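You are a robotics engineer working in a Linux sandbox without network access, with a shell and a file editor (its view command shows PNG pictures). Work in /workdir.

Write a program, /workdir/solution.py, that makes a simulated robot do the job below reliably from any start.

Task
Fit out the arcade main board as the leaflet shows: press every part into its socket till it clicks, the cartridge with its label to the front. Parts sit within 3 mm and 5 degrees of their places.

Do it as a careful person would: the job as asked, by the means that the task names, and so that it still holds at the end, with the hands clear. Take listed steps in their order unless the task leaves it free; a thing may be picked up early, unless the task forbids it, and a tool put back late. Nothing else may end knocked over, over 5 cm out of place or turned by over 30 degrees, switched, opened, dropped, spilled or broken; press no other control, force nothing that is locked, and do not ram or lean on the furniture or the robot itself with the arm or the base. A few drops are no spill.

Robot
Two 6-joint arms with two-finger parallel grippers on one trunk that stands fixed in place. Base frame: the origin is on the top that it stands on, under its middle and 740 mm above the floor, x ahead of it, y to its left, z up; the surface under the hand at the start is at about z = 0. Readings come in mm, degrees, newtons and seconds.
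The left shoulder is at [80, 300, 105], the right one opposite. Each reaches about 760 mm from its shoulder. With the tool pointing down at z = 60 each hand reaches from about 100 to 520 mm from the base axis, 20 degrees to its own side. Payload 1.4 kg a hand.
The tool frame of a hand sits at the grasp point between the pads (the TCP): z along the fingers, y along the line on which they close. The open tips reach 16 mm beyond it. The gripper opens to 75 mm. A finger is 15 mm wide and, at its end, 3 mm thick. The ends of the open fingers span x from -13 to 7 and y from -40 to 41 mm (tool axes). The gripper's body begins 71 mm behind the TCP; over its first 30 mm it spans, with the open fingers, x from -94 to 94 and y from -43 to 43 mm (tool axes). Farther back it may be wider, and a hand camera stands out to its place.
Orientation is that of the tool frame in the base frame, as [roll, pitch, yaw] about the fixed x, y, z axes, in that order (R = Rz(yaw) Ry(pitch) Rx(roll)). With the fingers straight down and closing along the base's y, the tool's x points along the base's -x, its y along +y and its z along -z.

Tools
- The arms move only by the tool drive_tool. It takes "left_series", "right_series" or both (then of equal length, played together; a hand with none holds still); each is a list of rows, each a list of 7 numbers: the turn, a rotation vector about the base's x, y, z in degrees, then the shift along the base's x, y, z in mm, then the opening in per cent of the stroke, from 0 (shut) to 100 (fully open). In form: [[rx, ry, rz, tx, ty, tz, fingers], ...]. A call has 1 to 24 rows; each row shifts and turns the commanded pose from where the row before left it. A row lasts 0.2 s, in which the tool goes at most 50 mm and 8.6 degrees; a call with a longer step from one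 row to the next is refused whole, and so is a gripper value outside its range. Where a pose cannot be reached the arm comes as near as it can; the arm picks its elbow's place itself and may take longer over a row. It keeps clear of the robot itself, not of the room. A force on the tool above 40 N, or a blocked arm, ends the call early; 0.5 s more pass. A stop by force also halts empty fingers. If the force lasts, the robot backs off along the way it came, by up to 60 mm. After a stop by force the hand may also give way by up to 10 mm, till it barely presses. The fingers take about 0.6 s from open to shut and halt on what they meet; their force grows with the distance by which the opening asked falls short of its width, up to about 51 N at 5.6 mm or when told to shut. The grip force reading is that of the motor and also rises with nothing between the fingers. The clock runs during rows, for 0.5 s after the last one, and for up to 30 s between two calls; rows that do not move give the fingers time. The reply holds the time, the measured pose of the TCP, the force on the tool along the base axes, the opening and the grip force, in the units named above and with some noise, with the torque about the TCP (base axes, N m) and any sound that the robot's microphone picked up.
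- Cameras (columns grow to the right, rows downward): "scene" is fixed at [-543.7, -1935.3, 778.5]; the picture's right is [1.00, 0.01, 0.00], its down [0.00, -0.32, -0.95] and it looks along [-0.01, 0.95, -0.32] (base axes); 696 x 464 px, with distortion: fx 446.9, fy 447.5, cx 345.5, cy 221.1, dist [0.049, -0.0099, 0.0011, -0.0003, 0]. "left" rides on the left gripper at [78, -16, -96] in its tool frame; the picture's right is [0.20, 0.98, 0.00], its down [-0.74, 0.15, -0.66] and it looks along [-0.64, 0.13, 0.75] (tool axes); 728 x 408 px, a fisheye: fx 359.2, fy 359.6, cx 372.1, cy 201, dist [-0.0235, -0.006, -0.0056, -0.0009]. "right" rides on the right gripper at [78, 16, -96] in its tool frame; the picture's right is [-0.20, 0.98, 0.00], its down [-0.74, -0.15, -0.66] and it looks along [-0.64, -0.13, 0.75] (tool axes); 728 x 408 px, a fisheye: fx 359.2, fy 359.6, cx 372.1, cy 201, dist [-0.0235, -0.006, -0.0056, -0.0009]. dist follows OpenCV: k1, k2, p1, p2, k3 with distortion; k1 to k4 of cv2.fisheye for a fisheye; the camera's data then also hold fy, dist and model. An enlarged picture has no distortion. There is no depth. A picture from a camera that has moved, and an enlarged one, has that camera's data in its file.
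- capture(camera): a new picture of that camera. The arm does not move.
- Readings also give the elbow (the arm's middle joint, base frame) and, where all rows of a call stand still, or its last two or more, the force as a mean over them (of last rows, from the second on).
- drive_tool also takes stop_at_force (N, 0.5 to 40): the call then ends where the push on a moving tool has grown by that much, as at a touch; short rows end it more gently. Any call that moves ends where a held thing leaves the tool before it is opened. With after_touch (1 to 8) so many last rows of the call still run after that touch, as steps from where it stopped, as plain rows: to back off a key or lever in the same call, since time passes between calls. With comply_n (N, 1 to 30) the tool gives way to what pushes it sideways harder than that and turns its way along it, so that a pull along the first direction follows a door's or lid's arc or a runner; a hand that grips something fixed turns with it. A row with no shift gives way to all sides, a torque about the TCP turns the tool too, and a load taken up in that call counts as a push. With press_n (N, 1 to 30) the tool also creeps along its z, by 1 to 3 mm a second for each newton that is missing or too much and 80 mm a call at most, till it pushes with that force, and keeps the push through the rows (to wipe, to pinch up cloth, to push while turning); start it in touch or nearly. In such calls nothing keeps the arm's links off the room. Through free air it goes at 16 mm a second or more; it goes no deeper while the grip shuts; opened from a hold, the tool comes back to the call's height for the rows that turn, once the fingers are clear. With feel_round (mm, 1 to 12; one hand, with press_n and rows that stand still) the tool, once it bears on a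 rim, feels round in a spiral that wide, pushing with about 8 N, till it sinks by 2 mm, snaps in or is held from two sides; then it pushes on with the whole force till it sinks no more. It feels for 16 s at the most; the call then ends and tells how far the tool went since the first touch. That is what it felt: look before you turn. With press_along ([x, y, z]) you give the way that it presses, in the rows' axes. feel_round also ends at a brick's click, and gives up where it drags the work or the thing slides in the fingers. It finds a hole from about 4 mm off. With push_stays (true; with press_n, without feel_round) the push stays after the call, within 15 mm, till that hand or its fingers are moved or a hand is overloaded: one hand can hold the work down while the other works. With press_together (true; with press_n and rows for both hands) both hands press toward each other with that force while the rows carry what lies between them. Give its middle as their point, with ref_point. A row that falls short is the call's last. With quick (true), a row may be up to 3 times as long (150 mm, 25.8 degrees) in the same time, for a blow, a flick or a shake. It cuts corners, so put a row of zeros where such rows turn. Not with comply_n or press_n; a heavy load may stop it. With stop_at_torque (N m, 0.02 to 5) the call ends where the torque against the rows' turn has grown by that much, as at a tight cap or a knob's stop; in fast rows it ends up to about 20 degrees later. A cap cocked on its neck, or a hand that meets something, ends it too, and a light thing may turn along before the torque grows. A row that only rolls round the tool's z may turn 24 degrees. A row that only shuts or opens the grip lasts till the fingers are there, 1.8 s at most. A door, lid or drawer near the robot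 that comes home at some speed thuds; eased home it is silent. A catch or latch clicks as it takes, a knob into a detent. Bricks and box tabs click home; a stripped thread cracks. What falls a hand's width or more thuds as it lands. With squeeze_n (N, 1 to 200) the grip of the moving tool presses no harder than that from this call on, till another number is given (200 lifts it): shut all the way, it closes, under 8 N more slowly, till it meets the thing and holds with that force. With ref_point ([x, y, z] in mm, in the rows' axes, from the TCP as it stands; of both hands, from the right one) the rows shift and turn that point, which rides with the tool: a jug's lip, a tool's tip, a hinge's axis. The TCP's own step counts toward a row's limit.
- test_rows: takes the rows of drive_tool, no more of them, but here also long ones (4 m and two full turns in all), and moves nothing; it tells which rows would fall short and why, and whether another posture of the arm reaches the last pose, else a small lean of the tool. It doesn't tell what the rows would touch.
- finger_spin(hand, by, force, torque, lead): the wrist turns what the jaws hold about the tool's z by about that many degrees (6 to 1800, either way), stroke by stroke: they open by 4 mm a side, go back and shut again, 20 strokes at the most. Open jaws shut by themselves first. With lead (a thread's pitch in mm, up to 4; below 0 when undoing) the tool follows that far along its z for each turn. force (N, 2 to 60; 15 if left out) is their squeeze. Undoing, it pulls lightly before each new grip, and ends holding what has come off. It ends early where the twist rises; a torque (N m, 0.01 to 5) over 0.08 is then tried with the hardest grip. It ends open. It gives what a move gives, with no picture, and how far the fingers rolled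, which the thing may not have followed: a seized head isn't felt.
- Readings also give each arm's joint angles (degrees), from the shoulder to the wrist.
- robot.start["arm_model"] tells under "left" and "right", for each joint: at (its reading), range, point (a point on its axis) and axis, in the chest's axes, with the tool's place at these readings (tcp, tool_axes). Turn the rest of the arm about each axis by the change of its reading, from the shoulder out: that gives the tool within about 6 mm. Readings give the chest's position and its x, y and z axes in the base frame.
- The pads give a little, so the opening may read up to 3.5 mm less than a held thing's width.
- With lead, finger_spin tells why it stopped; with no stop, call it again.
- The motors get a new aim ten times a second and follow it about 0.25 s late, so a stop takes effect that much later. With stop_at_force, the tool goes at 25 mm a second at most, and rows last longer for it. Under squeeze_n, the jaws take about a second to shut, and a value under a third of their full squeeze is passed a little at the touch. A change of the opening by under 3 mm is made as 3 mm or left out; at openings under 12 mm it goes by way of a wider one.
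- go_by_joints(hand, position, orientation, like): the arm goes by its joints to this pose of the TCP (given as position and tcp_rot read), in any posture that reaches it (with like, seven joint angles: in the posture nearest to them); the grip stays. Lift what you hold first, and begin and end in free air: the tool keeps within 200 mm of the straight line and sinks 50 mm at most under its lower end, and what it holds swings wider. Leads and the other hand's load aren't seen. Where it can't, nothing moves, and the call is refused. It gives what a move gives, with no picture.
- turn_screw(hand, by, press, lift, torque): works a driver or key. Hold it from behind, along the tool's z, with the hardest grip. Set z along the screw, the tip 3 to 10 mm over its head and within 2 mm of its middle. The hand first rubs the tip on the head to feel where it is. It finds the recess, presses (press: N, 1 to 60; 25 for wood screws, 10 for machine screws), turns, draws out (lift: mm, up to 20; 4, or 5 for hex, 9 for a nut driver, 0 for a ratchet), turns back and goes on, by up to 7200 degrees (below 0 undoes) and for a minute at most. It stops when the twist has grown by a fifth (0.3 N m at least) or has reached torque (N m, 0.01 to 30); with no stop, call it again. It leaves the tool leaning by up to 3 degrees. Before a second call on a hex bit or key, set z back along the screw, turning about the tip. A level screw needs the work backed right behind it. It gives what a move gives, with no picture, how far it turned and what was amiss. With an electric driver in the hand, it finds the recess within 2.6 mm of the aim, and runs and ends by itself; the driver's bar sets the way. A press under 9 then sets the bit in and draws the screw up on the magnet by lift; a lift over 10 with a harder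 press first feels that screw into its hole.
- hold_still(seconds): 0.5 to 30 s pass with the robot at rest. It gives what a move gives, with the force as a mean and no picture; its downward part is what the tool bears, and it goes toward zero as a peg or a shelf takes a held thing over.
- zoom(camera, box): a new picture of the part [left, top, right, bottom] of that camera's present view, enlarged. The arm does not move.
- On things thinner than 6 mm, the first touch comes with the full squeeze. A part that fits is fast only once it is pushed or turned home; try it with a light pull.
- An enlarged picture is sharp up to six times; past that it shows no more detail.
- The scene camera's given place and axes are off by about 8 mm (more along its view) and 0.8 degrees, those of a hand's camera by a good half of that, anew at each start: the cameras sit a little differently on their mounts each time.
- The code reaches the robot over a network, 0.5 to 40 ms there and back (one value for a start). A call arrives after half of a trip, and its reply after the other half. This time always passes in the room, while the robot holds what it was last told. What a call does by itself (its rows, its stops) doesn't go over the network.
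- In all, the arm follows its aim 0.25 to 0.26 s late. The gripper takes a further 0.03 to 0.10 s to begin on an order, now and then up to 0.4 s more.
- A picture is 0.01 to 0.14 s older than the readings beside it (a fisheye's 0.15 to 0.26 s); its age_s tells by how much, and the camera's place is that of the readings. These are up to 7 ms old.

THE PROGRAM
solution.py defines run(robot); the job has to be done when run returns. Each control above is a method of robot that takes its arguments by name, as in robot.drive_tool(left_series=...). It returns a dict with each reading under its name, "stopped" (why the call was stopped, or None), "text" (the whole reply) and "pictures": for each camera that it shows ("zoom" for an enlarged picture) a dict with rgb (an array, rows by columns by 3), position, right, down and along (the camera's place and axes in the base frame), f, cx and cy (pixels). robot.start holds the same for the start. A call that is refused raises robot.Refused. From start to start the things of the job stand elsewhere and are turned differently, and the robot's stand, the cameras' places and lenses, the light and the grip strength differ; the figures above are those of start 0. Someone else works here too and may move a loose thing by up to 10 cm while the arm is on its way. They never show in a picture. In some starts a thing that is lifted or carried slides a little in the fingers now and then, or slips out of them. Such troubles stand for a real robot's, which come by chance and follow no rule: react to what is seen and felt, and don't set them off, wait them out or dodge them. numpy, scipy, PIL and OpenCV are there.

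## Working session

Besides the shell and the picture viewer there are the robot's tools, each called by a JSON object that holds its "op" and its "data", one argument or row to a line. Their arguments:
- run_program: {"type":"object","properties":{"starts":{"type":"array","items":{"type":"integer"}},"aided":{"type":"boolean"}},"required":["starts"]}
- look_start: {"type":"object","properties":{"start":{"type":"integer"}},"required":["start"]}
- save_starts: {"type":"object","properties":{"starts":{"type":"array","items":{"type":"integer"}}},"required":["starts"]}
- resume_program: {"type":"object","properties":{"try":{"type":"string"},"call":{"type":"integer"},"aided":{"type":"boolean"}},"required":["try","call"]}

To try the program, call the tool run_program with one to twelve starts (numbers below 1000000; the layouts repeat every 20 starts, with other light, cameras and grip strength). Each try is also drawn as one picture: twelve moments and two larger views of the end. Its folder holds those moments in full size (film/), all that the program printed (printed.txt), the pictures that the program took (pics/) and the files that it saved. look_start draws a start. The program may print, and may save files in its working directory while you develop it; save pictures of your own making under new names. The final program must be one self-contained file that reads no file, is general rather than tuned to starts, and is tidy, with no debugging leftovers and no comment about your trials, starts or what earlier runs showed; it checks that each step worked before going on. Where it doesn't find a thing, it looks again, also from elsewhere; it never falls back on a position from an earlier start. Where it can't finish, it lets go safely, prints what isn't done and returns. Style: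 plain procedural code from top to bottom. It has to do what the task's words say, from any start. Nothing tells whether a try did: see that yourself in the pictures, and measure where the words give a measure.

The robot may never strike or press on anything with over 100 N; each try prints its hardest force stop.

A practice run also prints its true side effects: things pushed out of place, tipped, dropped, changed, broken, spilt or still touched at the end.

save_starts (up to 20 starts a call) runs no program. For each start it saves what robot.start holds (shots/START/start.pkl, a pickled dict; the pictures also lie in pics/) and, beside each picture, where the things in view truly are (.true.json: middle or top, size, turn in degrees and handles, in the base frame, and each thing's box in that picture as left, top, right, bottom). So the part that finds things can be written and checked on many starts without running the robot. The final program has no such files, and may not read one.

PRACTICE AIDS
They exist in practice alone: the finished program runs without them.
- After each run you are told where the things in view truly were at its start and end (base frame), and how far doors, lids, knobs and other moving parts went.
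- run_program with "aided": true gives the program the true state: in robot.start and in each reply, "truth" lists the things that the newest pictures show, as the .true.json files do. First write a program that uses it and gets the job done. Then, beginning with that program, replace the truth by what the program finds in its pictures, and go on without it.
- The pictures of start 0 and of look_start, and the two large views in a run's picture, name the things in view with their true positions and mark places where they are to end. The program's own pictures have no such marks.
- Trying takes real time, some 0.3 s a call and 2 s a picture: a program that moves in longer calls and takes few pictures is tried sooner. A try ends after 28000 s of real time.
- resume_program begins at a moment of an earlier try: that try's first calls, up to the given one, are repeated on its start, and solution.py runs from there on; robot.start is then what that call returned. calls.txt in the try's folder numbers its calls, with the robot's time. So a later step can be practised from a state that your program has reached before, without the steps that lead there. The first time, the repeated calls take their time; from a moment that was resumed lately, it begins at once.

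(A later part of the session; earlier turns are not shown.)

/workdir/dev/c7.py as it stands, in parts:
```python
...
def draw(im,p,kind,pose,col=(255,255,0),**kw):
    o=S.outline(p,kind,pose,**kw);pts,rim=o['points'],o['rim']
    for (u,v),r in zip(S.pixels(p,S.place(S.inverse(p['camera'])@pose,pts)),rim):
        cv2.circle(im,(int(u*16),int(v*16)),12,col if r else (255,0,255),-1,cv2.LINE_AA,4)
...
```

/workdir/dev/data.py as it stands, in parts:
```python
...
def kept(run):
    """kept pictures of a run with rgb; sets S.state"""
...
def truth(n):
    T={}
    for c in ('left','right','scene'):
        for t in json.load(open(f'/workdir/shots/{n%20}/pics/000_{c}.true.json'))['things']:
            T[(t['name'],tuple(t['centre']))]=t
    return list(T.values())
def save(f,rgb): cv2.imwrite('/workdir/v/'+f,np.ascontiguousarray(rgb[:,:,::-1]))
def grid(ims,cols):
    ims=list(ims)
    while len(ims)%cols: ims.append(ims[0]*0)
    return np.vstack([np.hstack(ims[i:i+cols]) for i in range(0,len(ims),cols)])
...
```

```bash
cd /workdir; ls runs/010_start40; cut -c1-230 runs/010_start40/printed.txt | head -220
```

```text
calls.txt
film
film.png
log.pkl
pics
printed.txt
solution.py
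left vias [29, 25, 25, 41, 25, 32] tips True rms 0.85
right vias [44, 31, 31, 33, 41, 28] tips True rms 0.99
tray 0.92 [ 358.5 -347. ] -90
  found dongle [([350.0, -398.0, 6.0], 88, np.float64(0.61))]
   front plug [0.   0.42] [0.   0.94]
   front plug [0.  0.5] [0.   0.96]
  found plug [([413.0, -304.0, 5.0], 89, np.float64(0.71)), ([412.0, -352.0, 6.0], 89, np.float64(0.7))]
  found relay [([303.0, -302.0, 5.0], 90, np.float64(0.79)), ([302.0, -398.0, 6.0], 88, np.float64(0.76)), ([302.0, -350.0, 6.0], 89, np.float64(0.72))]
  found knob [([411.0, -399.0, 5.0], -1, np.float64(0.47))]
  found orange fuse [([351.0, -303.0, 6.0], 89, np.float64(0.75))]
  found red fuse [([350.0, -351.0, 6.0], 89, np.float64(0.74))]
tray 0.9 [366.5 182.9] -93
  found heat sink [([324.0, 138.0, 5.0], 89, np.float64(0.6))]
  found sound card [([319.0, 222.0, 6.0], 89, np.float64(0.69))]
  found memory card [([435.0, 215.0, 5.0], 89, np.float64(0.67)), ([380.0, 216.0, 5.0], 89, np.float64(0.66))]
   front cartridge [0.  0.7] [0.   1.07]
  found cartridge [([412.0, 135.0, 5.0], 89, np.float64(0.76))]
   board grip 11 right
    slide 0.00 [0. 0. 0.] [0. 0. 0.] 0.0 [0. 0. 0. 0. 0. 0.] 45.6
    slide 0.08 [-8.3 -0.6  0. ] [-6.   0.6  0. ] 0.0 [-0.4  1.8 -0.5  5.6 -2.  -0.6] 45.4
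    slide 0.16 [-18.1   0.2   0. ] [-7.2  0.5  0. ] -0.01 [-0.8  4.3 -0.6  9.7 -2.8 -0.9] 45.4
    slide 0.18 [-13.3   0.7   0. ] [-9.9  0.6  0. ] -0.03 [-0.9  3.3 -0.6 18.5 -2.6 -1.4] 45.4
    slide 0.21 [-5.8  0.4  0. ] [-11.9   0.7   0. ] -0.05 [-0.7  1.9 -0.7 30.  -3.3 -1.2] 45.4
    slide 0.29 [-3.   1.8  0. ] [-12.8   0.7   0. ] -0.07 [-0.7  0.7 -0.6 46.7 -3.4 -1.2] 45.6
    slide 0.37 [1.7 2.1 0. ] [-13.2   1.    0. ] -0.09 [-0.7 -0.1 -0.4 65.3 -4.6 -1.3] 45.6
    slide 0.45 [-0.1  2.   0. ] [-13.    1.3   0. ] -0.1 [-0.7 -0.2 -0.2 77.4 -6.2 -1.3] 45.4
    slide 0.53 [-0.7  1.3  0. ] [-13.    1.6   0. ] -0.11 [-0.7  0.1  0.1 90.8 -8.3 -1.5] 45.6
    slide 0.61 [0.8 0.1 0. ] [-13.1   1.8   0. ] -0.1 [ -0.7  -0.3  -0.1 106.2 -11.   -1.6] 45.6
    slide 0.69 [2.1 0.1 0. ] [-13.    1.9   0. ] -0.11 [ -0.9  -0.5  -0.2 121.4 -12.5  -1.6] 45.6
    slide 0.77 [0.  0.2 0. ] [-12.7   1.9   0. ] -0.11 [ -0.9  -0.3  -0.2 133.3 -13.8  -1.6] 45.4
    slide 0.85 [-2.4  0.5  0. ] [-12.7   1.9   0. ] -0.12 [ -0.8  -0.2  -0.3 144.8 -15.1  -1.7] 45.4
    slide 0.93 [-0.  -0.6  0. ] [-13.   2.   0.] -0.13 [ -0.8  -0.6  -0.3 161.1 -17.6  -1.9] 45.4
    slide 1.00 [13.  -2.9  0. ] [-13.    1.9   0. ] -0.13 [ -1.1  -2.7   0.2 186.7 -21.3  -2. ] 45.6
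    slide 1.00 [13.9 -2.5  0. ] [-11.1   1.5   0. ] -0.13 [ -1.   -2.9   0.2 187.6 -20.9  -2. ] 45.4
    slide 1.00 [13.3 -2.5  0. ] [-9.   1.1  0. ] -0.12 [ -1.   -2.8   0.3 187.  -20.9  -1.8] 45.4
    slide 1.00 [12.5 -2.3  0. ] [-7.   0.7  0. ] -0.11 [ -1.   -2.7   0.3 186.2 -20.7  -1.9] 45.4
    slide 1.00 [11.8 -2.   0. ] [-5.1  0.4  0. ] -0.1 [ -1.   -2.6   0.4 185.5 -20.4  -1.6] 45.4
    slide 1.00 [11.4 -1.8  0. ] [-3.4  0.1  0. ] -0.09 [ -0.9  -2.5   0.4 185.1 -20.2  -1.5] 45.4
    slide 1.00 [ 8.7 -1.7  0. ] [-1.7 -0.2  0. ] -0.08 [ -1.   -2.    0.7 182.4 -20.   -1.3] 45.4
    slide 1.00 [ 8.2 -1.3  0. ] [-0.4 -0.5  0. ] -0.06 [ -0.9  -2.    0.8 181.9 -19.6  -1.1] 45.4
    slide 1.00 [ 7.5 -1.5  0. ] [ 0.9 -0.6  0. ] -0.04 [ -1.   -1.8   0.8 181.2 -19.8  -1.2] 45.4
SLIDE [404. -58.] [230. -40.] True [225. -38.] -90
CPU {'cost': 0.0, 'opening': 51, 'quarter': 0, 'lean': 0} call 97
    standing 0.71 [-0.5  0.2  0.1 -0.5 -1.5 -1.2] z 3.4
    standing 0.59 [ 0.1 -0.4  0.1  0.2  0.1  0.3] z 3.7
    miss [ 1.8  0.6 -1. ]
    held 0.67 [ 0.2  0.1  0.2 -0.2  0.9 -0.3] y 0.89 39.3
    held 0.65 [-0.3 -0.2 -0.2  0.   0.   0.5] y 0.88 39.3
    hover [-0.2  0.1  0.1  0.7 -0.1  6.2] True
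    hover [ 0.1 -0.  -0.3  1.8  0.3  7.3] True
    hover [ 0.1  0.2  0.  -0.6  0.2  5.8] True
    hover [-0.2 -0.2 -0.2  0.5 -0.1  7.9] True
    push 2 [ 0.  -0.1 -0.1  1.4 -0.6 -1.3] [1.3, -1.4, 3.2] []
    push 5 [ 0.1 -0.2 -0.1  1.5 -0.7 -1.7] [0.5, -0.3, 6.0] []
    push 9 [ 0.  -0.1 -0.2  1.6 -1.  -2.5] [-1.4, 4.3, 7.8] []
    push 13 [-0.1 -0.1 -0.2  1.7 -1.2 -2.8] [0.8, -1.1, 13.2] []
    push 17 [-0.3 -0.2 -0.2  2.1 -1.6 -4.2] [0.2, 1.1, 16.1] ['heard: snap']
    push 21 [-0.3 -0.3 -0.2  2.2 -1.8 -4.6] [0.9, -0.7, 20.5] []
    push 25 [-0.3 -0.2 -0.2  2.  -2.1 -5. ] [0.4, 0.1, 25.1] []
    push 29 [-0.5  0.1 -0.2  0.5 -3.  -6.6] [0.7, -0.5, 28.1] []
    held 0.60 [-0.1 -0.4 -0.2 -0.3  0.3  0.1] y 1.13 39.3
SOUND {'cost': 0.0, 'opening': 15, 'quarter': 0, 'lean': 0} call 135
    standing 0.72 [ 0.3 -1.3  0.2  0.5  0.5 -0.6] z 5.6
    standing 0.62 [-0.1 -0.  -0.   0.3 -0.3 -0.3] z 5.3
    miss [-0.7 -0.4 -0.3]
    held 0.74 [-0.4 -0.1  0.   0.2  1.4 -0.7] y 1.31 3.1
    held 0.69 [ 0.3 -0.2 -0.1 -0.1 -0.1  0. ] y 1.30 3.1
    hover [-0.2 -0.1  0.1 -0.5  1.1  7.7] True
    hover [ 0.2  0.1 -0.1  0.5 -0.9  8.2] True
    hover [-0.2  0.  -0.  -1.1 -0.7  5.2] True
    hover [ 0.4 -0.2  0.2  1.7  0.5  9.3] True
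    push 2 [ 0.3 -0.3 -0.5  0.6  0.3  4. ] [-0.1, -0.2, 5.5] []
    push 5 [ 0.2 -0.3 -0.4  0.6  0.3  3.7] [0.6, 0.5, 8.2] []
    push 9 [ 0.1 -0.4 -0.5  1.  -0.5  3. ] [1.3, -0.5, 12.9] []
    push 13 [ 0.1 -0.3 -0.5  1.1 -0.7  2.6] [0.7, 0.3, 17.1] []
    push 17 [-0.1 -0.3 -0.4  0.5 -0.3 -2.4] [0.0, 0.3, 18.3] ['heard: snap']
    push 21 [-0.1 -0.3 -0.4  0.7 -0.7 -2.7] [-0.2, 0.4, 20.8] []
    push 25 [-0.2 -0.2 -0.5  0.5 -1.1 -2.9] [-0.5, 1.2, 25.3] []
    push 29 [-0.6  0.2 -0.4 -1.5 -2.2 -6. ] [0.3, -0.1, 27.7] []
    held 0.65 [-0.4 -2.1  0.4 -1.9  0.4 -0.8] y 1.55 3.1
RAM 2 {'cost': 0.0, 'opening': 15, 'quarter': 0, 'lean': 0} call 170
    standing 0.62 [ 0.3  0.4 -0.1 -0.  -0.1 -0. ] z 5.1
    standing 0.55 [ 0.1 -0.4  0.2  0.5  0.3 -0.1] z 5.1
    miss [-1.   1.5 -0.3]
    standing 0.54 [-0.   0.5 -0.  -0.3  0.2 -0. ] z 5.0
    miss [ 0.8 -0.6  0.2]
    held 0.49 [ 0.  -0.3  0.2 -0.1  0.8 -0.5] y 0.79 3.1
    held 0.60 [ 1.3  1.6 -0.1  1.5 -0.7 -0.1] y 0.46 3.1
    hover [ 0.   0.3 -0.  -0.7 -0.3  7. ] True
    hover [-0.1 -0.3 -0.2  0.4 -0.5  9.1] True
    hover [-0.2 -0.   0.1  1.6  0.5  7.3] True
    hover [ 0.1  0.2  0.1 -0.3 -0.3  5.8] True
    push 2 [-0.   0.2 -0.  -1.2 -1.2  1.8] [0.3, -0.5, 3.8] []
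    push 5 [-0.2  0.3 -0.1 -1.6 -1.3  0.8] [-0.5, -0.1, 7.8] []
    push 9 [-0.1  0.2 -0.1 -1.4 -0.8 -0.4] [1.0, -1.6, 10.7] ['heard: snap']
    push 13 [-0.1  0.1 -0.2 -1.2 -1.1 -0.8] [0.6, -1.5, 13.7] []
    push 17 [-0.2  0.1 -0.2 -1.6 -1.4 -1.4] [0.5, -2.3, 18.2] []
    push 21 [-0.2  0.1 -0.2 -1.4 -1.8 -1.8] [1.2, -2.3, 22.3] []
    push 25 [-0.5  0.4 -0.3 -1.9 -2.5 -2.5] [0.9, -0.2, 26.7] []
    push 29 [-0.9  0.9 -0.3 -3.4 -3.4 -6.1] [0.8, -1.6, 28.0] []
    held 0.56 [ 1.3  0.3 -0.3  0.2 -0.6 -0.3] y 0.22 3.1
RAM 1 {'cost': np.float64(3.0), 'opening': 15, 'quarter': 0, 'lean': 0} call 208
    standing 0.72 [-0.7 -0.2  0.2 -0.  -1.3 -0.6] z 4.8
    standing 0.66 [ 0.1  0.1 -0.1  0.2  1.   0.3] z 5.1
    miss [-1.5 -0.5 -0.1]
    held 0.58 [ 0.5 -0.7  0.2 -0.5 -0.4 -0.3] y -0.33 3.1
    held 0.53 [ 1.8  0.8  0.2  1.2  0.3 -1.2] y 0.45 3.1
    hover [-0.1  0.1 -0.1  1.4 -0.2  7.5] True
    hover [-0.   0.  -0.1 -0.5  1.4  7.3] True
    hover [-0.   0.2  0.  -1.6  0.9  8.6] True
    hover [ 0.2 -0.1  0.1  1.3 -0.9  8.6] True
    push 2 [ 0.1 -0.2 -0.3  1.   0.5  5.5] [-0.5, 0.0, 6.3] []
    push 5 [ 0.1 -0.3 -0.2  1.  -0.1  5.1] [-1.0, 1.0, 8.7] []
    hover [-0.  -0.1  0.1 -0.3  0.3  7.2] True
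    push 2 [-0.   0.3  0.  -1.3 -1.9  2.2] [-0.4, 0.6, 2.4] []
    push 5 [-0.2  0.3 -0.2 -1.  -2.3  0.9] [-0.4, -0.4, 5.7] []
    push 9 [-0.4  0.4 -0.1 -1.5 -2.4 -0.3] [0.7, 0.5, 8.7] ['heard: snap']
    push 13 [-0.4  0.4 -0.1 -1.5 -2.4 -0.6] [1.4, -2.9, 14.7] []
    push 17 [-0.4  0.3 -0.2 -1.  -2.9 -1.1] [1.0, -2.3, 19.2] []
    push 21 [-0.4  0.3 -0.2 -1.  -3.2 -1.6] [1.8, -1.8, 23.6] []
    push 25 [-0.6  0.5 -0.2 -2.9 -4.1 -3.1] [0.1, -0.9, 27.3] []
    push 29 [-0.9  0.8 -0.2 -3.1 -4.8 -5.7] [0.9, -2.1, 29.4] []
    held 0.58 [ 0.   0.6 -0.4  0.   0.  -0.3] y 0.50 3.1
GAME {'cost': 8.0, 'opening': 23, 'quarter': 0, 'lean': -10} call 256
    standing 0.79 [-0.3 -1.1  0.   2.1 -0.9 -0.1] z 4.7
    standing 0.75 [-0.  -0.1  0.1  0.  -0.  -0.1] z 4.5
    miss [-0.6  0.7  1.2]
    held 0.64 [ 0.1  0.1 -0.5  0.1  1.1 -0.2] y 1.21 11.1
    held 0.64 [-0.1 -0.2 -0.1 -0.   0.6  0.1] y 1.74 11.1
    hover [ 0.  -0.2 -0.1 -0.2  1.2 13. ] True
    hover [ 0.3  0.1  0.3 -0.6  0.4 16.1] True
    hover [ 0.  -0.1 -0.1  0.6  0.1 14.8] True
    hover [-0.3  0.2 -0.3 -0.7 -1.2 12.2] True
    push 2 [ 0.7 -0.8  0.   0.5 -0.4  7.6] [1.8, -1.6, 5.3] []
    push 5 [ 0.6 -0.7 -0.   0.3 -0.3  6.2] [-0.2, 0.6, 6.1] []
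    push 9 [ 0.4 -0.4  0.1 -0.  -0.4  2.8] [-0.7, 1.5, 9.7] []
    push 13 [ 0.3 -0.3  0.1 -0.5 -0.   1.6] [0.9, -0.6, 13.7] []
    push 17 [ 0.3 -0.2  0.  -0.4 -0.8  0.6] [2.7, -1.8, 18.8] []
    push 21 [ 0.   0.2  0.1 -0.5 -1.1 -4.1] [1.0, -0.3, 20.2] ['heard: snap']
    push 25 [-0.3  0.5  0.  -2.1 -2.7 -6. ] [0.6, -0.1, 22.6] []
    push 29 [-0.4  0.8  0.  -2.9 -2.7 -8.2] [0.0, -1.1, 27.8] []
    held 0.62 [-0.5 -0.3 -1.7  0.4  0.4 -0.1] y 2.03 11.1
USB {'cost': 0.0, 'opening': 19, 'quarter': 2, 'lean': 0} call 292
    standing 0.62 [-0.5  0.5  1.6 -0.3 -1.1  0.9] z 6.6
    standing 0.51 [-0.2 -1.1  0.2  0.6 -0.8 -0.1] z 6.6
    miss [0.9 1.4 2.5]
    standing 0.59 [ 0.1 -1.6 -7.7  1.4 -0.3  0.3] z 6.9
    miss [ 0.2 -2.6 -1.7]
    standing 0.51 [ 0.9  0.8 -3.6 -0.2  0.6 -0.3] z 6.6
    miss [-0.3  0.6  1. ]
    held 0.57 [-0.  -0.3 -0.2  0.  -0.2 -0.8] y -0.16 7.5
    held 0.53 [ 0.  -0.1 -0.3  0.5 -0.3 -0.5] y -0.50 7.3
    hover [ 0.3  0.2 -0.1 -0.9  0.4 12.3] True
    hover [-0.2 -0.2 -0.  -0.2 -0.2 11.3] True
    push 2 [ 0.1  0.4 -0.1 -0.1 -0.3 10.1] [-1.2, 2.7, 12.2] []
    push 5 [-0.   0.4 -0.1 -0.2 -0.6  9.8] [-0.4, 2.1, 16.2] []
    hover [ 0.1 -0.1  0.1  2.3 -0.3 10.8] True
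    hover [-0.   0.2 -0.2 -1.6  0.7 11.9] True
    hover [-0.2 -0.1 -0.  -0.1 -0.6 10.8] True
    hover [ 0.   0.1  0.4 -0.1 -0.  10.9] True
    push 2 [ 0.5  0.8 -0.3 -0.8 -0.5 10. ] [-1.4, -0.6, 12.8] []
    push 5 [ 0.4  0.7 -0.3 -0.9 -0.5  9.7] [-2.5, -1.0, 14.9] []
    hover [ 0.1 -0.2 -0.2  2.2 -0.7 10.3] True
    hover [ 0.   0.2 -0.2 -1.7  2.4 11. ] True
    hover [-0.3 -0.2  0.3 -0.8 -1.2 10.9] True
    hover [-0.   0.   0.2 -0.6 -1.4 10.9] True
    push 2 [-0.1  0.3 -0.1 -0.7 -1.3 10.2] [-1.2, 2.1, 13.9] []
    push 5 [ 0.   0.6 -0.4 -0.7 -1.6  9.9] [-1.0, 0.4, 15.1] []
KEYS {'cost': np.float64(6.75), 'opening': 25, 'quarter': 2, 'lean': 0} call 349
    standing 0.57 [-0.7 -0.7 -2.3  1.2 -1.9 -0.3] z 5.0
    standing 0.50 [-0.6 -0.6  0.   0.5 -0.6 -0.2] z 4.9
    miss [-1.  -0.5 -1.4]
    held 0.37 [-0.3  3.4 -1.3  1.5 -1.2 -0.8] y -1.28 13.3
    held 0.43 [ 0.4  3.6 -0.2  1.6 -0.2  0.2] y -1.37 13.3
    hover [ 0.  -0.  -0.1  0.1 -0.9  7.8] True
    hover [ 0.   0.1  0.   1.2 -0.1  8.3] True
    hover [ 0.2  0.1  0.1 -0.8  0.1 10.4] True
    hover [-0.1 -0.  -0.1 -0.6  0.3 10.5] True
    push 2 [ 0.3  0.2 -0.1 -0.2  0.   6.1] [-1.2, 0.7, 8.8] []
    push 5 [ 0.4  0.4 -0.1 -0.3 -0.6  5.9] [-1.1, -0.4, 10.7] []
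    hover [-0.1 -0.2  0.   1.5 -0.8  7.3] True
    hover [ 0.1  0.1  0.  -1.5  0.8 10.1] True
    hover [-0.1 -0.1  0.1  0.7 -0.4  7.5] True
    hover [ 0.  -0.1 -0.3 -0.2 -0.7  9.6] True
    push 2 [ 0.1 -0.  -0.4  0.4  0.   5.8] [-0.2, 1.1, 9.7] []
    push 5 [ 0.3  0.3 -0.3  0.4 -0.1  5.5] [-0.2, 0.9, 11.9] []
    hover [-0.2 -0.1  0.2  0.6 -1.5  7.3] True
    hover [ 0.   0.1 -0.1 -0.7  1.  10.7] True
    hover [ 0.1  0.  -0.  -0.3  1.   9.4] True
    hover [ 0.   0.1 -0.1 -0.  -1.2  7.2] True
    push 2 [ 0.   0.3 -0.1  0.1 -0.2  6.1] [-1.4, 0.7, 5.2] []
    push 5 [ 0.   0.3 -0.1 -0.1 -0.4  5.7] [-0.8, 0.9, 10.0] []
STICK {'cost': 0.0, 'opening': 25, 'quarter': 2, 'lean': 0} call 405
    standing 0.28 [-0.3 -0.7 -4.5 -0.2 -0.4  0.4] z 6.1
K1 {'cost': np.float64(4.0), 'opening': 29, 'quarter': 2, 'lean': 0} call 411
    standing 0.48 [-0.9 -0.6 -1.7  0.8 -1.6 -0.9] z 4.5
    standing 0.52 [ 0.5 -2.7 -1.6  1.1 -0.9 -1.2] z 3.3
    miss [ 1.3 -1.3  1.7]
    standing 0.49 [ 0.6 -0.5 -0.1  0.7 -1.  -0.3] z 3.0
    miss [ 0.4 -0.3  1.2]
    held 0.50 [ 1.2  2.3  0.2  1.  -1.3  2. ] y -1.05 17.2
    held 0.42 [ 0.2  0.2 -0.2 -0.2 -0.1  0.1] y -1.06 17.2
    hover [ 0.3 -0.1  0.  -0.3 -0.6  7.9] True
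    hover [ 0.   0.  -0.  -0.1  1.1  8. ] True
    hover [-0.1 -0.  -0.2 -0.1  0.7  9.7] True
    hover [ 0.1  0.2  0.3 -0.6  0.2  9.6] True
    push 2 [ 0.1  0.5 -0.3  1.2 -0.7  1.1] [-1.0, -1.8, 1.9] []
    push 5 [ 0.1  0.3 -0.2  1.2 -0.5  0.4] [-1.3, -2.6, 5.7] []
    push 9 [-0.   0.1 -0.4  1.1 -0.9 -0.1] [-0.6, -1.7, 10.3] []
    push 13 [-0.  -0.  -0.3  1.1 -1.  -0.6] [-0.8, 2.4, 16.1] []
    push 17 [-0.   0.2 -0.3  1.1 -1.6 -1.4] [-0.9, 1.5, 18.0] []
    push 21 [-0.   0.1 -0.3  1.1 -1.7 -1.7] [-0.8, -0.1, 21.7] []
    push 25 [-0.1 -0.6 -0.3  2.6 -2.1 -3.8] [-1.1, -2.5, 24.3] []
    push 29 [-0.3 -1.2 -0.2  5.1 -2.9 -6.7] [0.4, 0.9, 28.6] []
    held 0.43 [-0.2 -2.2 -0.1 -1.7 -0.  -1.3] y -1.14 17.2
K2 {'cost': np.float64(0.75), 'opening': 29, 'quarter': 2, 'lean': 0} call 449
    standing 0.20 [-0.1  0.1  0.3 -4.3  0.6 -0.2] z 5.4
K3 {'cost': 0.0, 'opening': 29, 'quarter': 2, 'lean': 0} call 456
    standing 0.26 [ 0.   0.1 -3.8 -0.4  4.2  0. ] z 5.4
VOL {'cost': np.float64(0.006021325543233463), 'opening': 31, 'quarter': 1, 'lean': 0} call 461
```

```bash
cd /workdir; cat dev/data.py; cat dev/c7.py; cat dev/mont.py
```

```text
import pickle,sys,numpy as np,cv2,glob,json
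sys.path.insert(0,'/workdir')
import solution as S
np.set_printoptions(suppress=True,linewidth=220,precision=2)
def kept(run):
    """kept pictures of a run with rgb; sets S.state"""
    L=pickle.load(open(f'/workdir/runs/{run}/log.pkl','rb'))
    S.state.update(L['state'])
    fs=[f for f in sorted(glob.glob(f'/workdir/runs/{run}/pics/*.png'),key=lambda f:int(f.split('/')[-1].split('_')[0])) if not f.split('/')[-1].startswith('000_')]
    out=[]
    for k in L['kept']:
        k=dict(k);k['file']=fs[k['n']-1];k['rgb']=cv2.imread(k['file'])[:,:,::-1].copy();out.append(k)
    return out,L
def truth(n):
    T={}
    for c in ('left','right','scene'):
        for t in json.load(open(f'/workdir/shots/{n%20}/pics/000_{c}.true.json'))['things']:
            T[(t['name'],tuple(t['centre']))]=t
    return list(T.values())
def save(f,rgb): cv2.imwrite('/workdir/v/'+f,np.ascontiguousarray(rgb[:,:,::-1]))
def grid(ims,cols):
    ims=list(ims)
    while len(ims)%cols: ims.append(ims[0]*0)
    return np.vstack([np.hstack(ims[i:i+cols]) for i in range(0,len(ims),cols)])
import os
def run(n): return os.path.basename(sorted(glob.glob(f'/workdir/runs/*_start{n}'))[-1])
def survey(n):
    """tray views of a survey run with the truth moved into the frame of each hand's pictures"""
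    K,L=kept(run(n))
    T=[t for t in truth(n)]
    return K,L,T
from data import *
import time
NAME={'heat sink':'large heat sink','sound card':'sound card','memory card':'memory card','cartridge':'game cartridge','dongle':'wireless dongle','plug':'terminal plug','relay':'blue relay','knob':'volume knob','orange fuse':'orange fuse','red fuse':'red fuse'}
def views(K,h):
    V=[p for p in K if p['hand']==h and p['tag']=='tray']
    for p in V:
        if 'tool' not in p: p['tool']=p['camera']@S.inverse(S.lens_mount(h));p['width']=75
    return V
def draw(im,p,kind,pose,col=(255,255,0),**kw):
    o=S.outline(p,kind,pose,**kw);pts,rim=o['points'],o['rim']
    for (u,v),r in zip(S.pixels(p,S.place(S.inverse(p['camera'])@pose,pts)),rim):
        cv2.circle(im,(int(u*16),int(v*16)),12,col if r else (255,0,255),-1,cv2.LINE_AA,4)
if __name__=='__main__':
  ims=[]
  for n in map(int,sys.argv[1:]):
    K,L,T=survey(n)
    for h in os.environ.get('H','left right').split():
        V=views(K,h);t0=time.time();res=[];im=V[0]['rgb'].copy();P=[];Q=[]
        for i,k in enumerate(S.KINDS):
            if (i<4)!=(h=='left'): continue
            f=S.search_parts(V,k,S.tray_tiles(L['state']['trays'][h]),5)
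            tt=[t for t in T if t['name']==NAME[k]];m={'memory card':2,'plug':2,'relay':3}.get(k,1)
            for pose,s in f[:m]:
                draw(im,V[0],k,pose)
                if tt:
                    t=min(tt,key=lambda t:np.linalg.norm(t['centre'][:2]-pose[:2,3]));P.append(pose[:3,3]);Q.append(t['centre'][:2]+[5,(S.heading(pose)-t['yaw']+90)%180-90 if k!='knob' else np.nan])
            res.append(k[:4]+' '+'/'.join('%d'%(100*s) for _,s in f[:m])+'|'+('%d'%(100*f[m][1]) if len(f)>m else ''))
        P=np.array(P);Q=np.array(Q);d=P-Q[:,:3];d[:,:2]-=np.median(d[:,:2],0)
        print(n,h[0],'%.0fs'%(time.time()-t0),' '.join(res),'dxy %.1f z %.1f..%.1f yaw %.1f'%(abs(d[:,:2]).max(),d[:,2].min(),d[:,2].max(),np.nanmax(abs(Q[:,3]-np.nanmedian(Q[:,3])))),flush=True)
        ims.append(im[::-1,::-1][128:])
  save('a.png',grid(ims[:4],2))
import sys,cv2,numpy as np
# mont.py out cols width files... (suffix :r rotates by 180)
out=sys.argv[1];cols=int(sys.argv[2]);w=int(sys.argv[3]);ims=[]
for f in sys.argv[4:]:
    r=f.endswith(':r'); f=f[:-2] if r else f
    a=cv2.imread(f)
    if r:a=cv2.rotate(a,cv2.ROTATE_180)
    if w and a.shape[1]!=w: a=cv2.resize(a,(w,int(a.shape[0]*w/a.shape[1])),interpolation=cv2.INTER_AREA if w<a.shape[1] else cv2.INTER_CUBIC)
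    cv2.putText(a,f.split('/')[-1][:-4],(4,14),0,.5,(0,255,255),1)
    ims.append(a)
W=max(a.shape[1] for a in ims);rows=[]
for i in range(0,len(ims),cols):
    g=ims[i:i+cols];H=max(a.shape[0] for a in g)
    r=np.zeros((H,W*cols,3),np.uint8)
    for j,a in enumerate(g): r[:a.shape[0],j*W:j*W+a.shape[1]]=a
    rows.append(r)
cv2.imwrite(out,np.vstack(rows))
```

```bash
cd /workdir; cat > dev/k.py <<'E'
# k.py run cols width first last [tags] : kept pictures with overlays
from data import *
from c7 import draw
K,L=kept(sys.argv[1]);cols=int(sys.argv[2]);w=int(sys.argv[3])
sel=sys.argv[4].split(',')
if sel==['list']:
    print(' '.join('%d:%s%s'%(i,k['tag'][:2],k.get('kind','')[:3]) for i,k in enumerate(K)));sys.exit()
idx=[]
for s in sel:
    if '-' in s: a,b=map(int,s.split('-'));idx+=range(a,b+1)
    else: idx.append(int(s))
ims=[]
for i in idx:
    p=K[i];im=p['rgb'].copy()
    if 'kind' in p and os.environ.get('O','1')=='1': draw(im,p,p['kind'],p['pose'])
    im=cv2.resize(im[::-1,::-1],(w,w),interpolation=cv2.INTER_AREA)
    cv2.putText(im,'%d %s %s'%(i,p['tag'],'%.2f'%p['match'] if 'match' in p else ''),(4,14),0,.5,(255,255,0),1);ims.append(im)
save('a.png',grid(ims,cols))
E
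cd dev; python3 k.py 010_start40 4 400 list
```

```text
0:tr 1:tr 2:tr 3:tr 4:tr 5:tr 6:bo 7:bo 8:bo 9:bo 10:sthea 11:sthea 12:hehea 13:bo 14:hehea 15:bo 16:bo 17:bo 18:bo 19:bo 20:tohea 21:bo 22:hehea 23:bo 24:stsou 25:stsou 26:hesou 27:bo 28:hesou 29:bo 30:bo 31:bo 32:bo 33:bo 34:tosou 35:bo 36:hesou 37:bo 38:stmem 39:stmem 40:stmem 41:hemem 42:bo 43:hemem 44:bo 45:bo 46:bo 47:bo 48:bo 49:tomem 50:bo 51:hemem 52:bo 53:stmem 54:stmem 55:hemem 56:bo 57:hemem 58:bo 59:bo 60:bo 61:bo 62:bo 63:tomem 64:bo 65:bo 66:tomem 67:bo 68:hemem 69:bo 70:stcar 71:stcar 72:hecar 73:bo 74:hecar 75:bo 76:bo 77:bo 78:bo 79:bo 80:tocar 81:bo 82:hecar 83:bo 84:stdon 85:stdon 86:stdon 87:stdon 88:hedon 89:bo 90:hedon 91:bo 92:bo 93:bo 94:todon 95:bo 96:bo 97:bo 98:bo 99:bo 100:todon 101:bo 102:bo 103:bo 104:bo 105:bo 106:todon 107:bo 108:stplu 109:stplu 110:heplu 111:bo 112:heplu 113:bo 114:bo 115:bo 116:bo 117:bo 118:toplu 119:bo 120:bo 121:bo 122:bo 123:bo 124:toplu 125:bo 126:bo 127:bo 128:bo 129:bo 130:toplu 131:bo 132:stplu 133:bo 134:strel 135:strel 136:strel 137:herel 138:bo 139:herel 140:bo 141:bo 142:bo 143:bo 144:bo 145:torel 146:bo 147:herel 148:bo 149:strel 150:bo 151:strel 152:bo 153:stkno 154:bo 155:stora 156:stora 157:stora 158:heora 159:bo 160:heora 161:bo 162:bo 163:bo 164:toora 165:bo 166:bo 167:bo 168:toora 169:bo 170:bo 171:bo 172:toora 173:bo 174:stred 175:bo
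```

View /workdir/runs/010_start40/film.png

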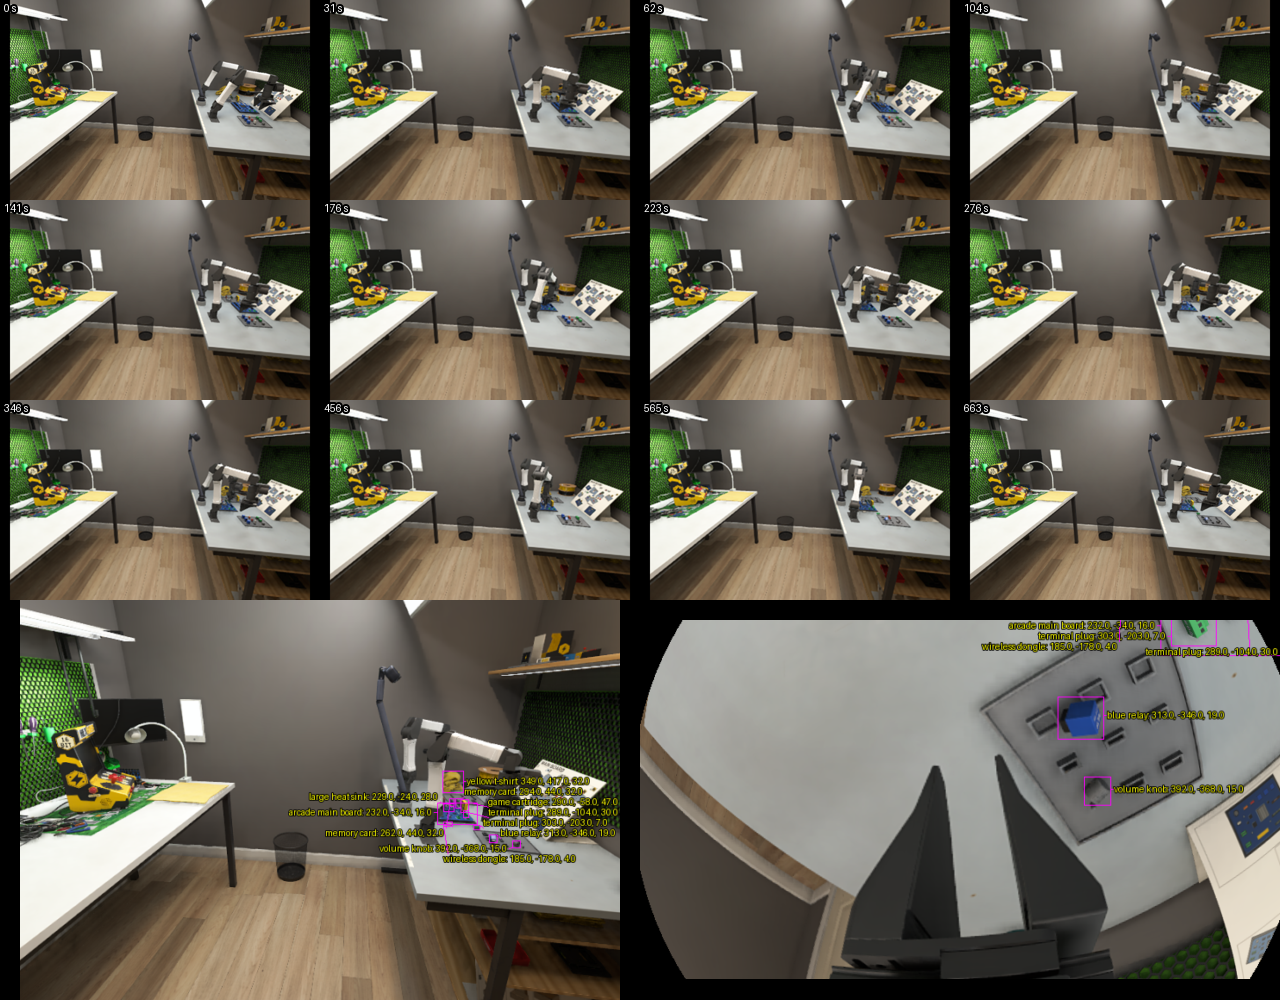

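```bash
cd /workdir/dev; python3 k.py 010_start40 4 420 84,85,86,87,88,90,93,94,108,109,110,118
```

```text
(no output)
```

View /workdir/v/a.png

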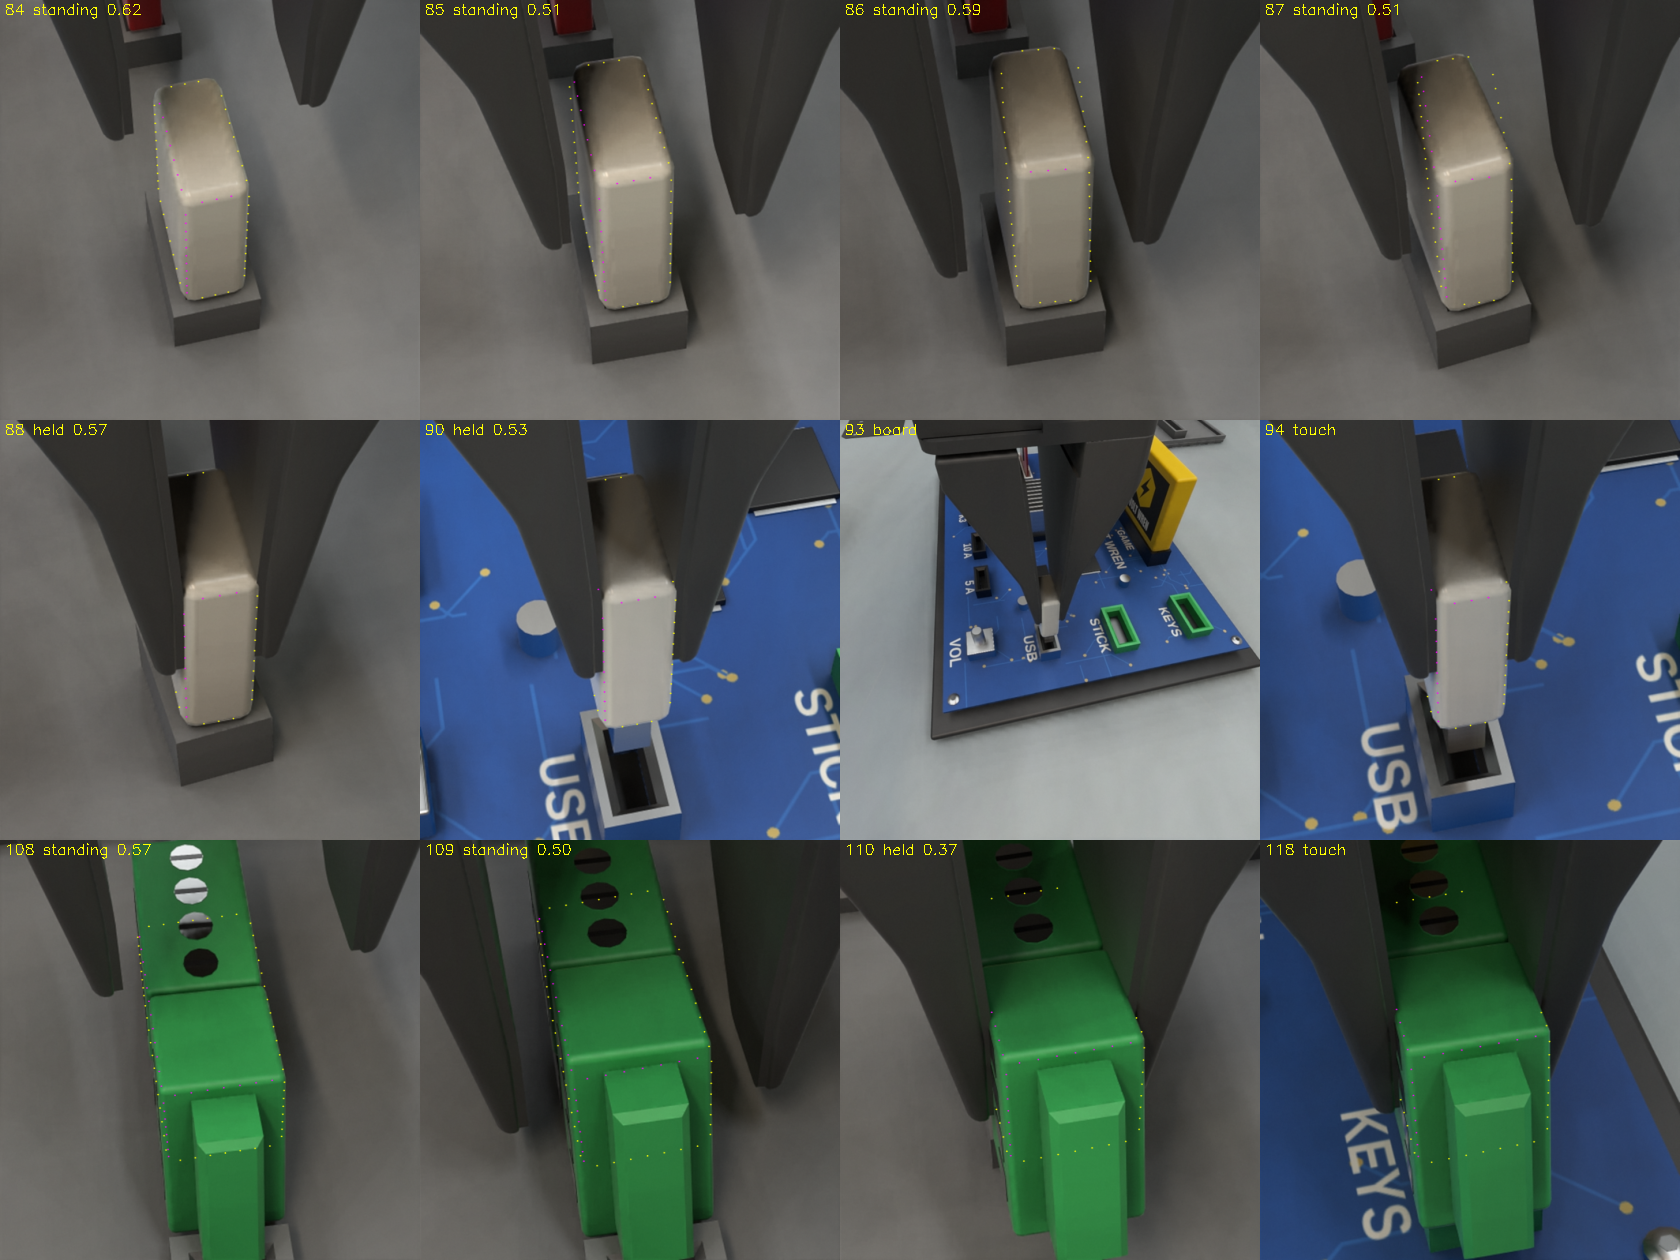

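```bash
cd /workdir/dev; python3 - <<'E'
from data import *
for t in truth(0): print(t['name'],t['centre'],t.get('size'),t.get('yaw'),{k:v for k,v in t.items() if k not in('name','centre','size','yaw','box')})
K,L=kept('010_start40')
ims=[cv2.resize(K[i]['rgb'][::-1,::-1],(560,560)) for i in (0,1,2,113,117,119)]
save('a.png',grid(ims,3))
E
```

```text
arcade main board [408.0, -53.0, 16.0] [256.0, 176.0, 32.0] -89.0 {'tilt': 0, 'foot_top_z': [0.0, 33.0]}
volume knob [420.0, -393.0, 14.0] [20.0, 20.0, 18.0] -90.0 {'tilt': 0, 'foot_top_z': [5.0, 23.0]}
large heat sink [325.0, 143.0, 17.0] [40.0, 40.0, 24.0] -90.0 {'tilt': 0, 'foot_top_z': [5.0, 29.0]}
memory card [436.0, 221.0, 21.0] [68.0, 4.0, 31.0] -90.0 {'tilt': 0, 'foot_top_z': [5.0, 36.0]}
memory card [380.0, 221.0, 21.0] [68.0, 4.0, 31.0] -90.0 {'tilt': 0, 'foot_top_z': [5.0, 36.0]}
sound card [320.0, 227.0, 23.0] [42.0, 4.0, 36.0] -90.0 {'tilt': 0, 'foot_top_z': [5.0, 41.0]}
blue relay [310.0, -297.0, 20.0] [22.0, 18.0, 29.0] -90.0 {'tilt': 0, 'foot_top_z': [5.0, 34.0]}
blue relay [310.0, -345.0, 20.0] [22.0, 18.0, 29.0] -90.0 {'tilt': 0, 'foot_top_z': [5.0, 34.0]}
blue relay [310.0, -393.0, 20.0] [22.0, 18.0, 29.0] -90.0 {'tilt': 0, 'foot_top_z': [5.0, 34.0]}
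red fuse [358.0, -345.0, 16.0] [20.0, 6.0, 21.0] -90.0 {'tilt': 0, 'foot_top_z': [5.0, 26.0]}
orange fuse [358.0, -297.0, 16.0] [20.0, 6.0, 21.0] -90.0 {'tilt': 0, 'foot_top_z': [5.0, 26.0]}
terminal plug [420.0, -297.0, 17.0] [24.0, 14.0, 23.0] -90.0 {'tilt': 0, 'foot_top_z': [5.0, 28.0]}
terminal plug [420.0, -345.0, 17.0] [24.0, 14.0, 23.0] -90.0 {'tilt': 0, 'foot_top_z': [5.0, 28.0]}
wireless dongle [358.0, -393.0, 23.0] [17.0, 8.0, 35.0] -90.0 {'tilt': 0, 'foot_top_z': [5.0, 40.0]}
game cartridge [415.0, 140.0, 36.0] [56.0, 12.0, 62.0] -90.0 {'tilt': 0, 'foot_top_z': [5.0, 67.0]}
component tray [370.0, -345.0, 7.0] [170.0, 196.0, 14.0] -90.0 {'tilt': 0, 'foot_top_z': [0.0, 14.0]}
```

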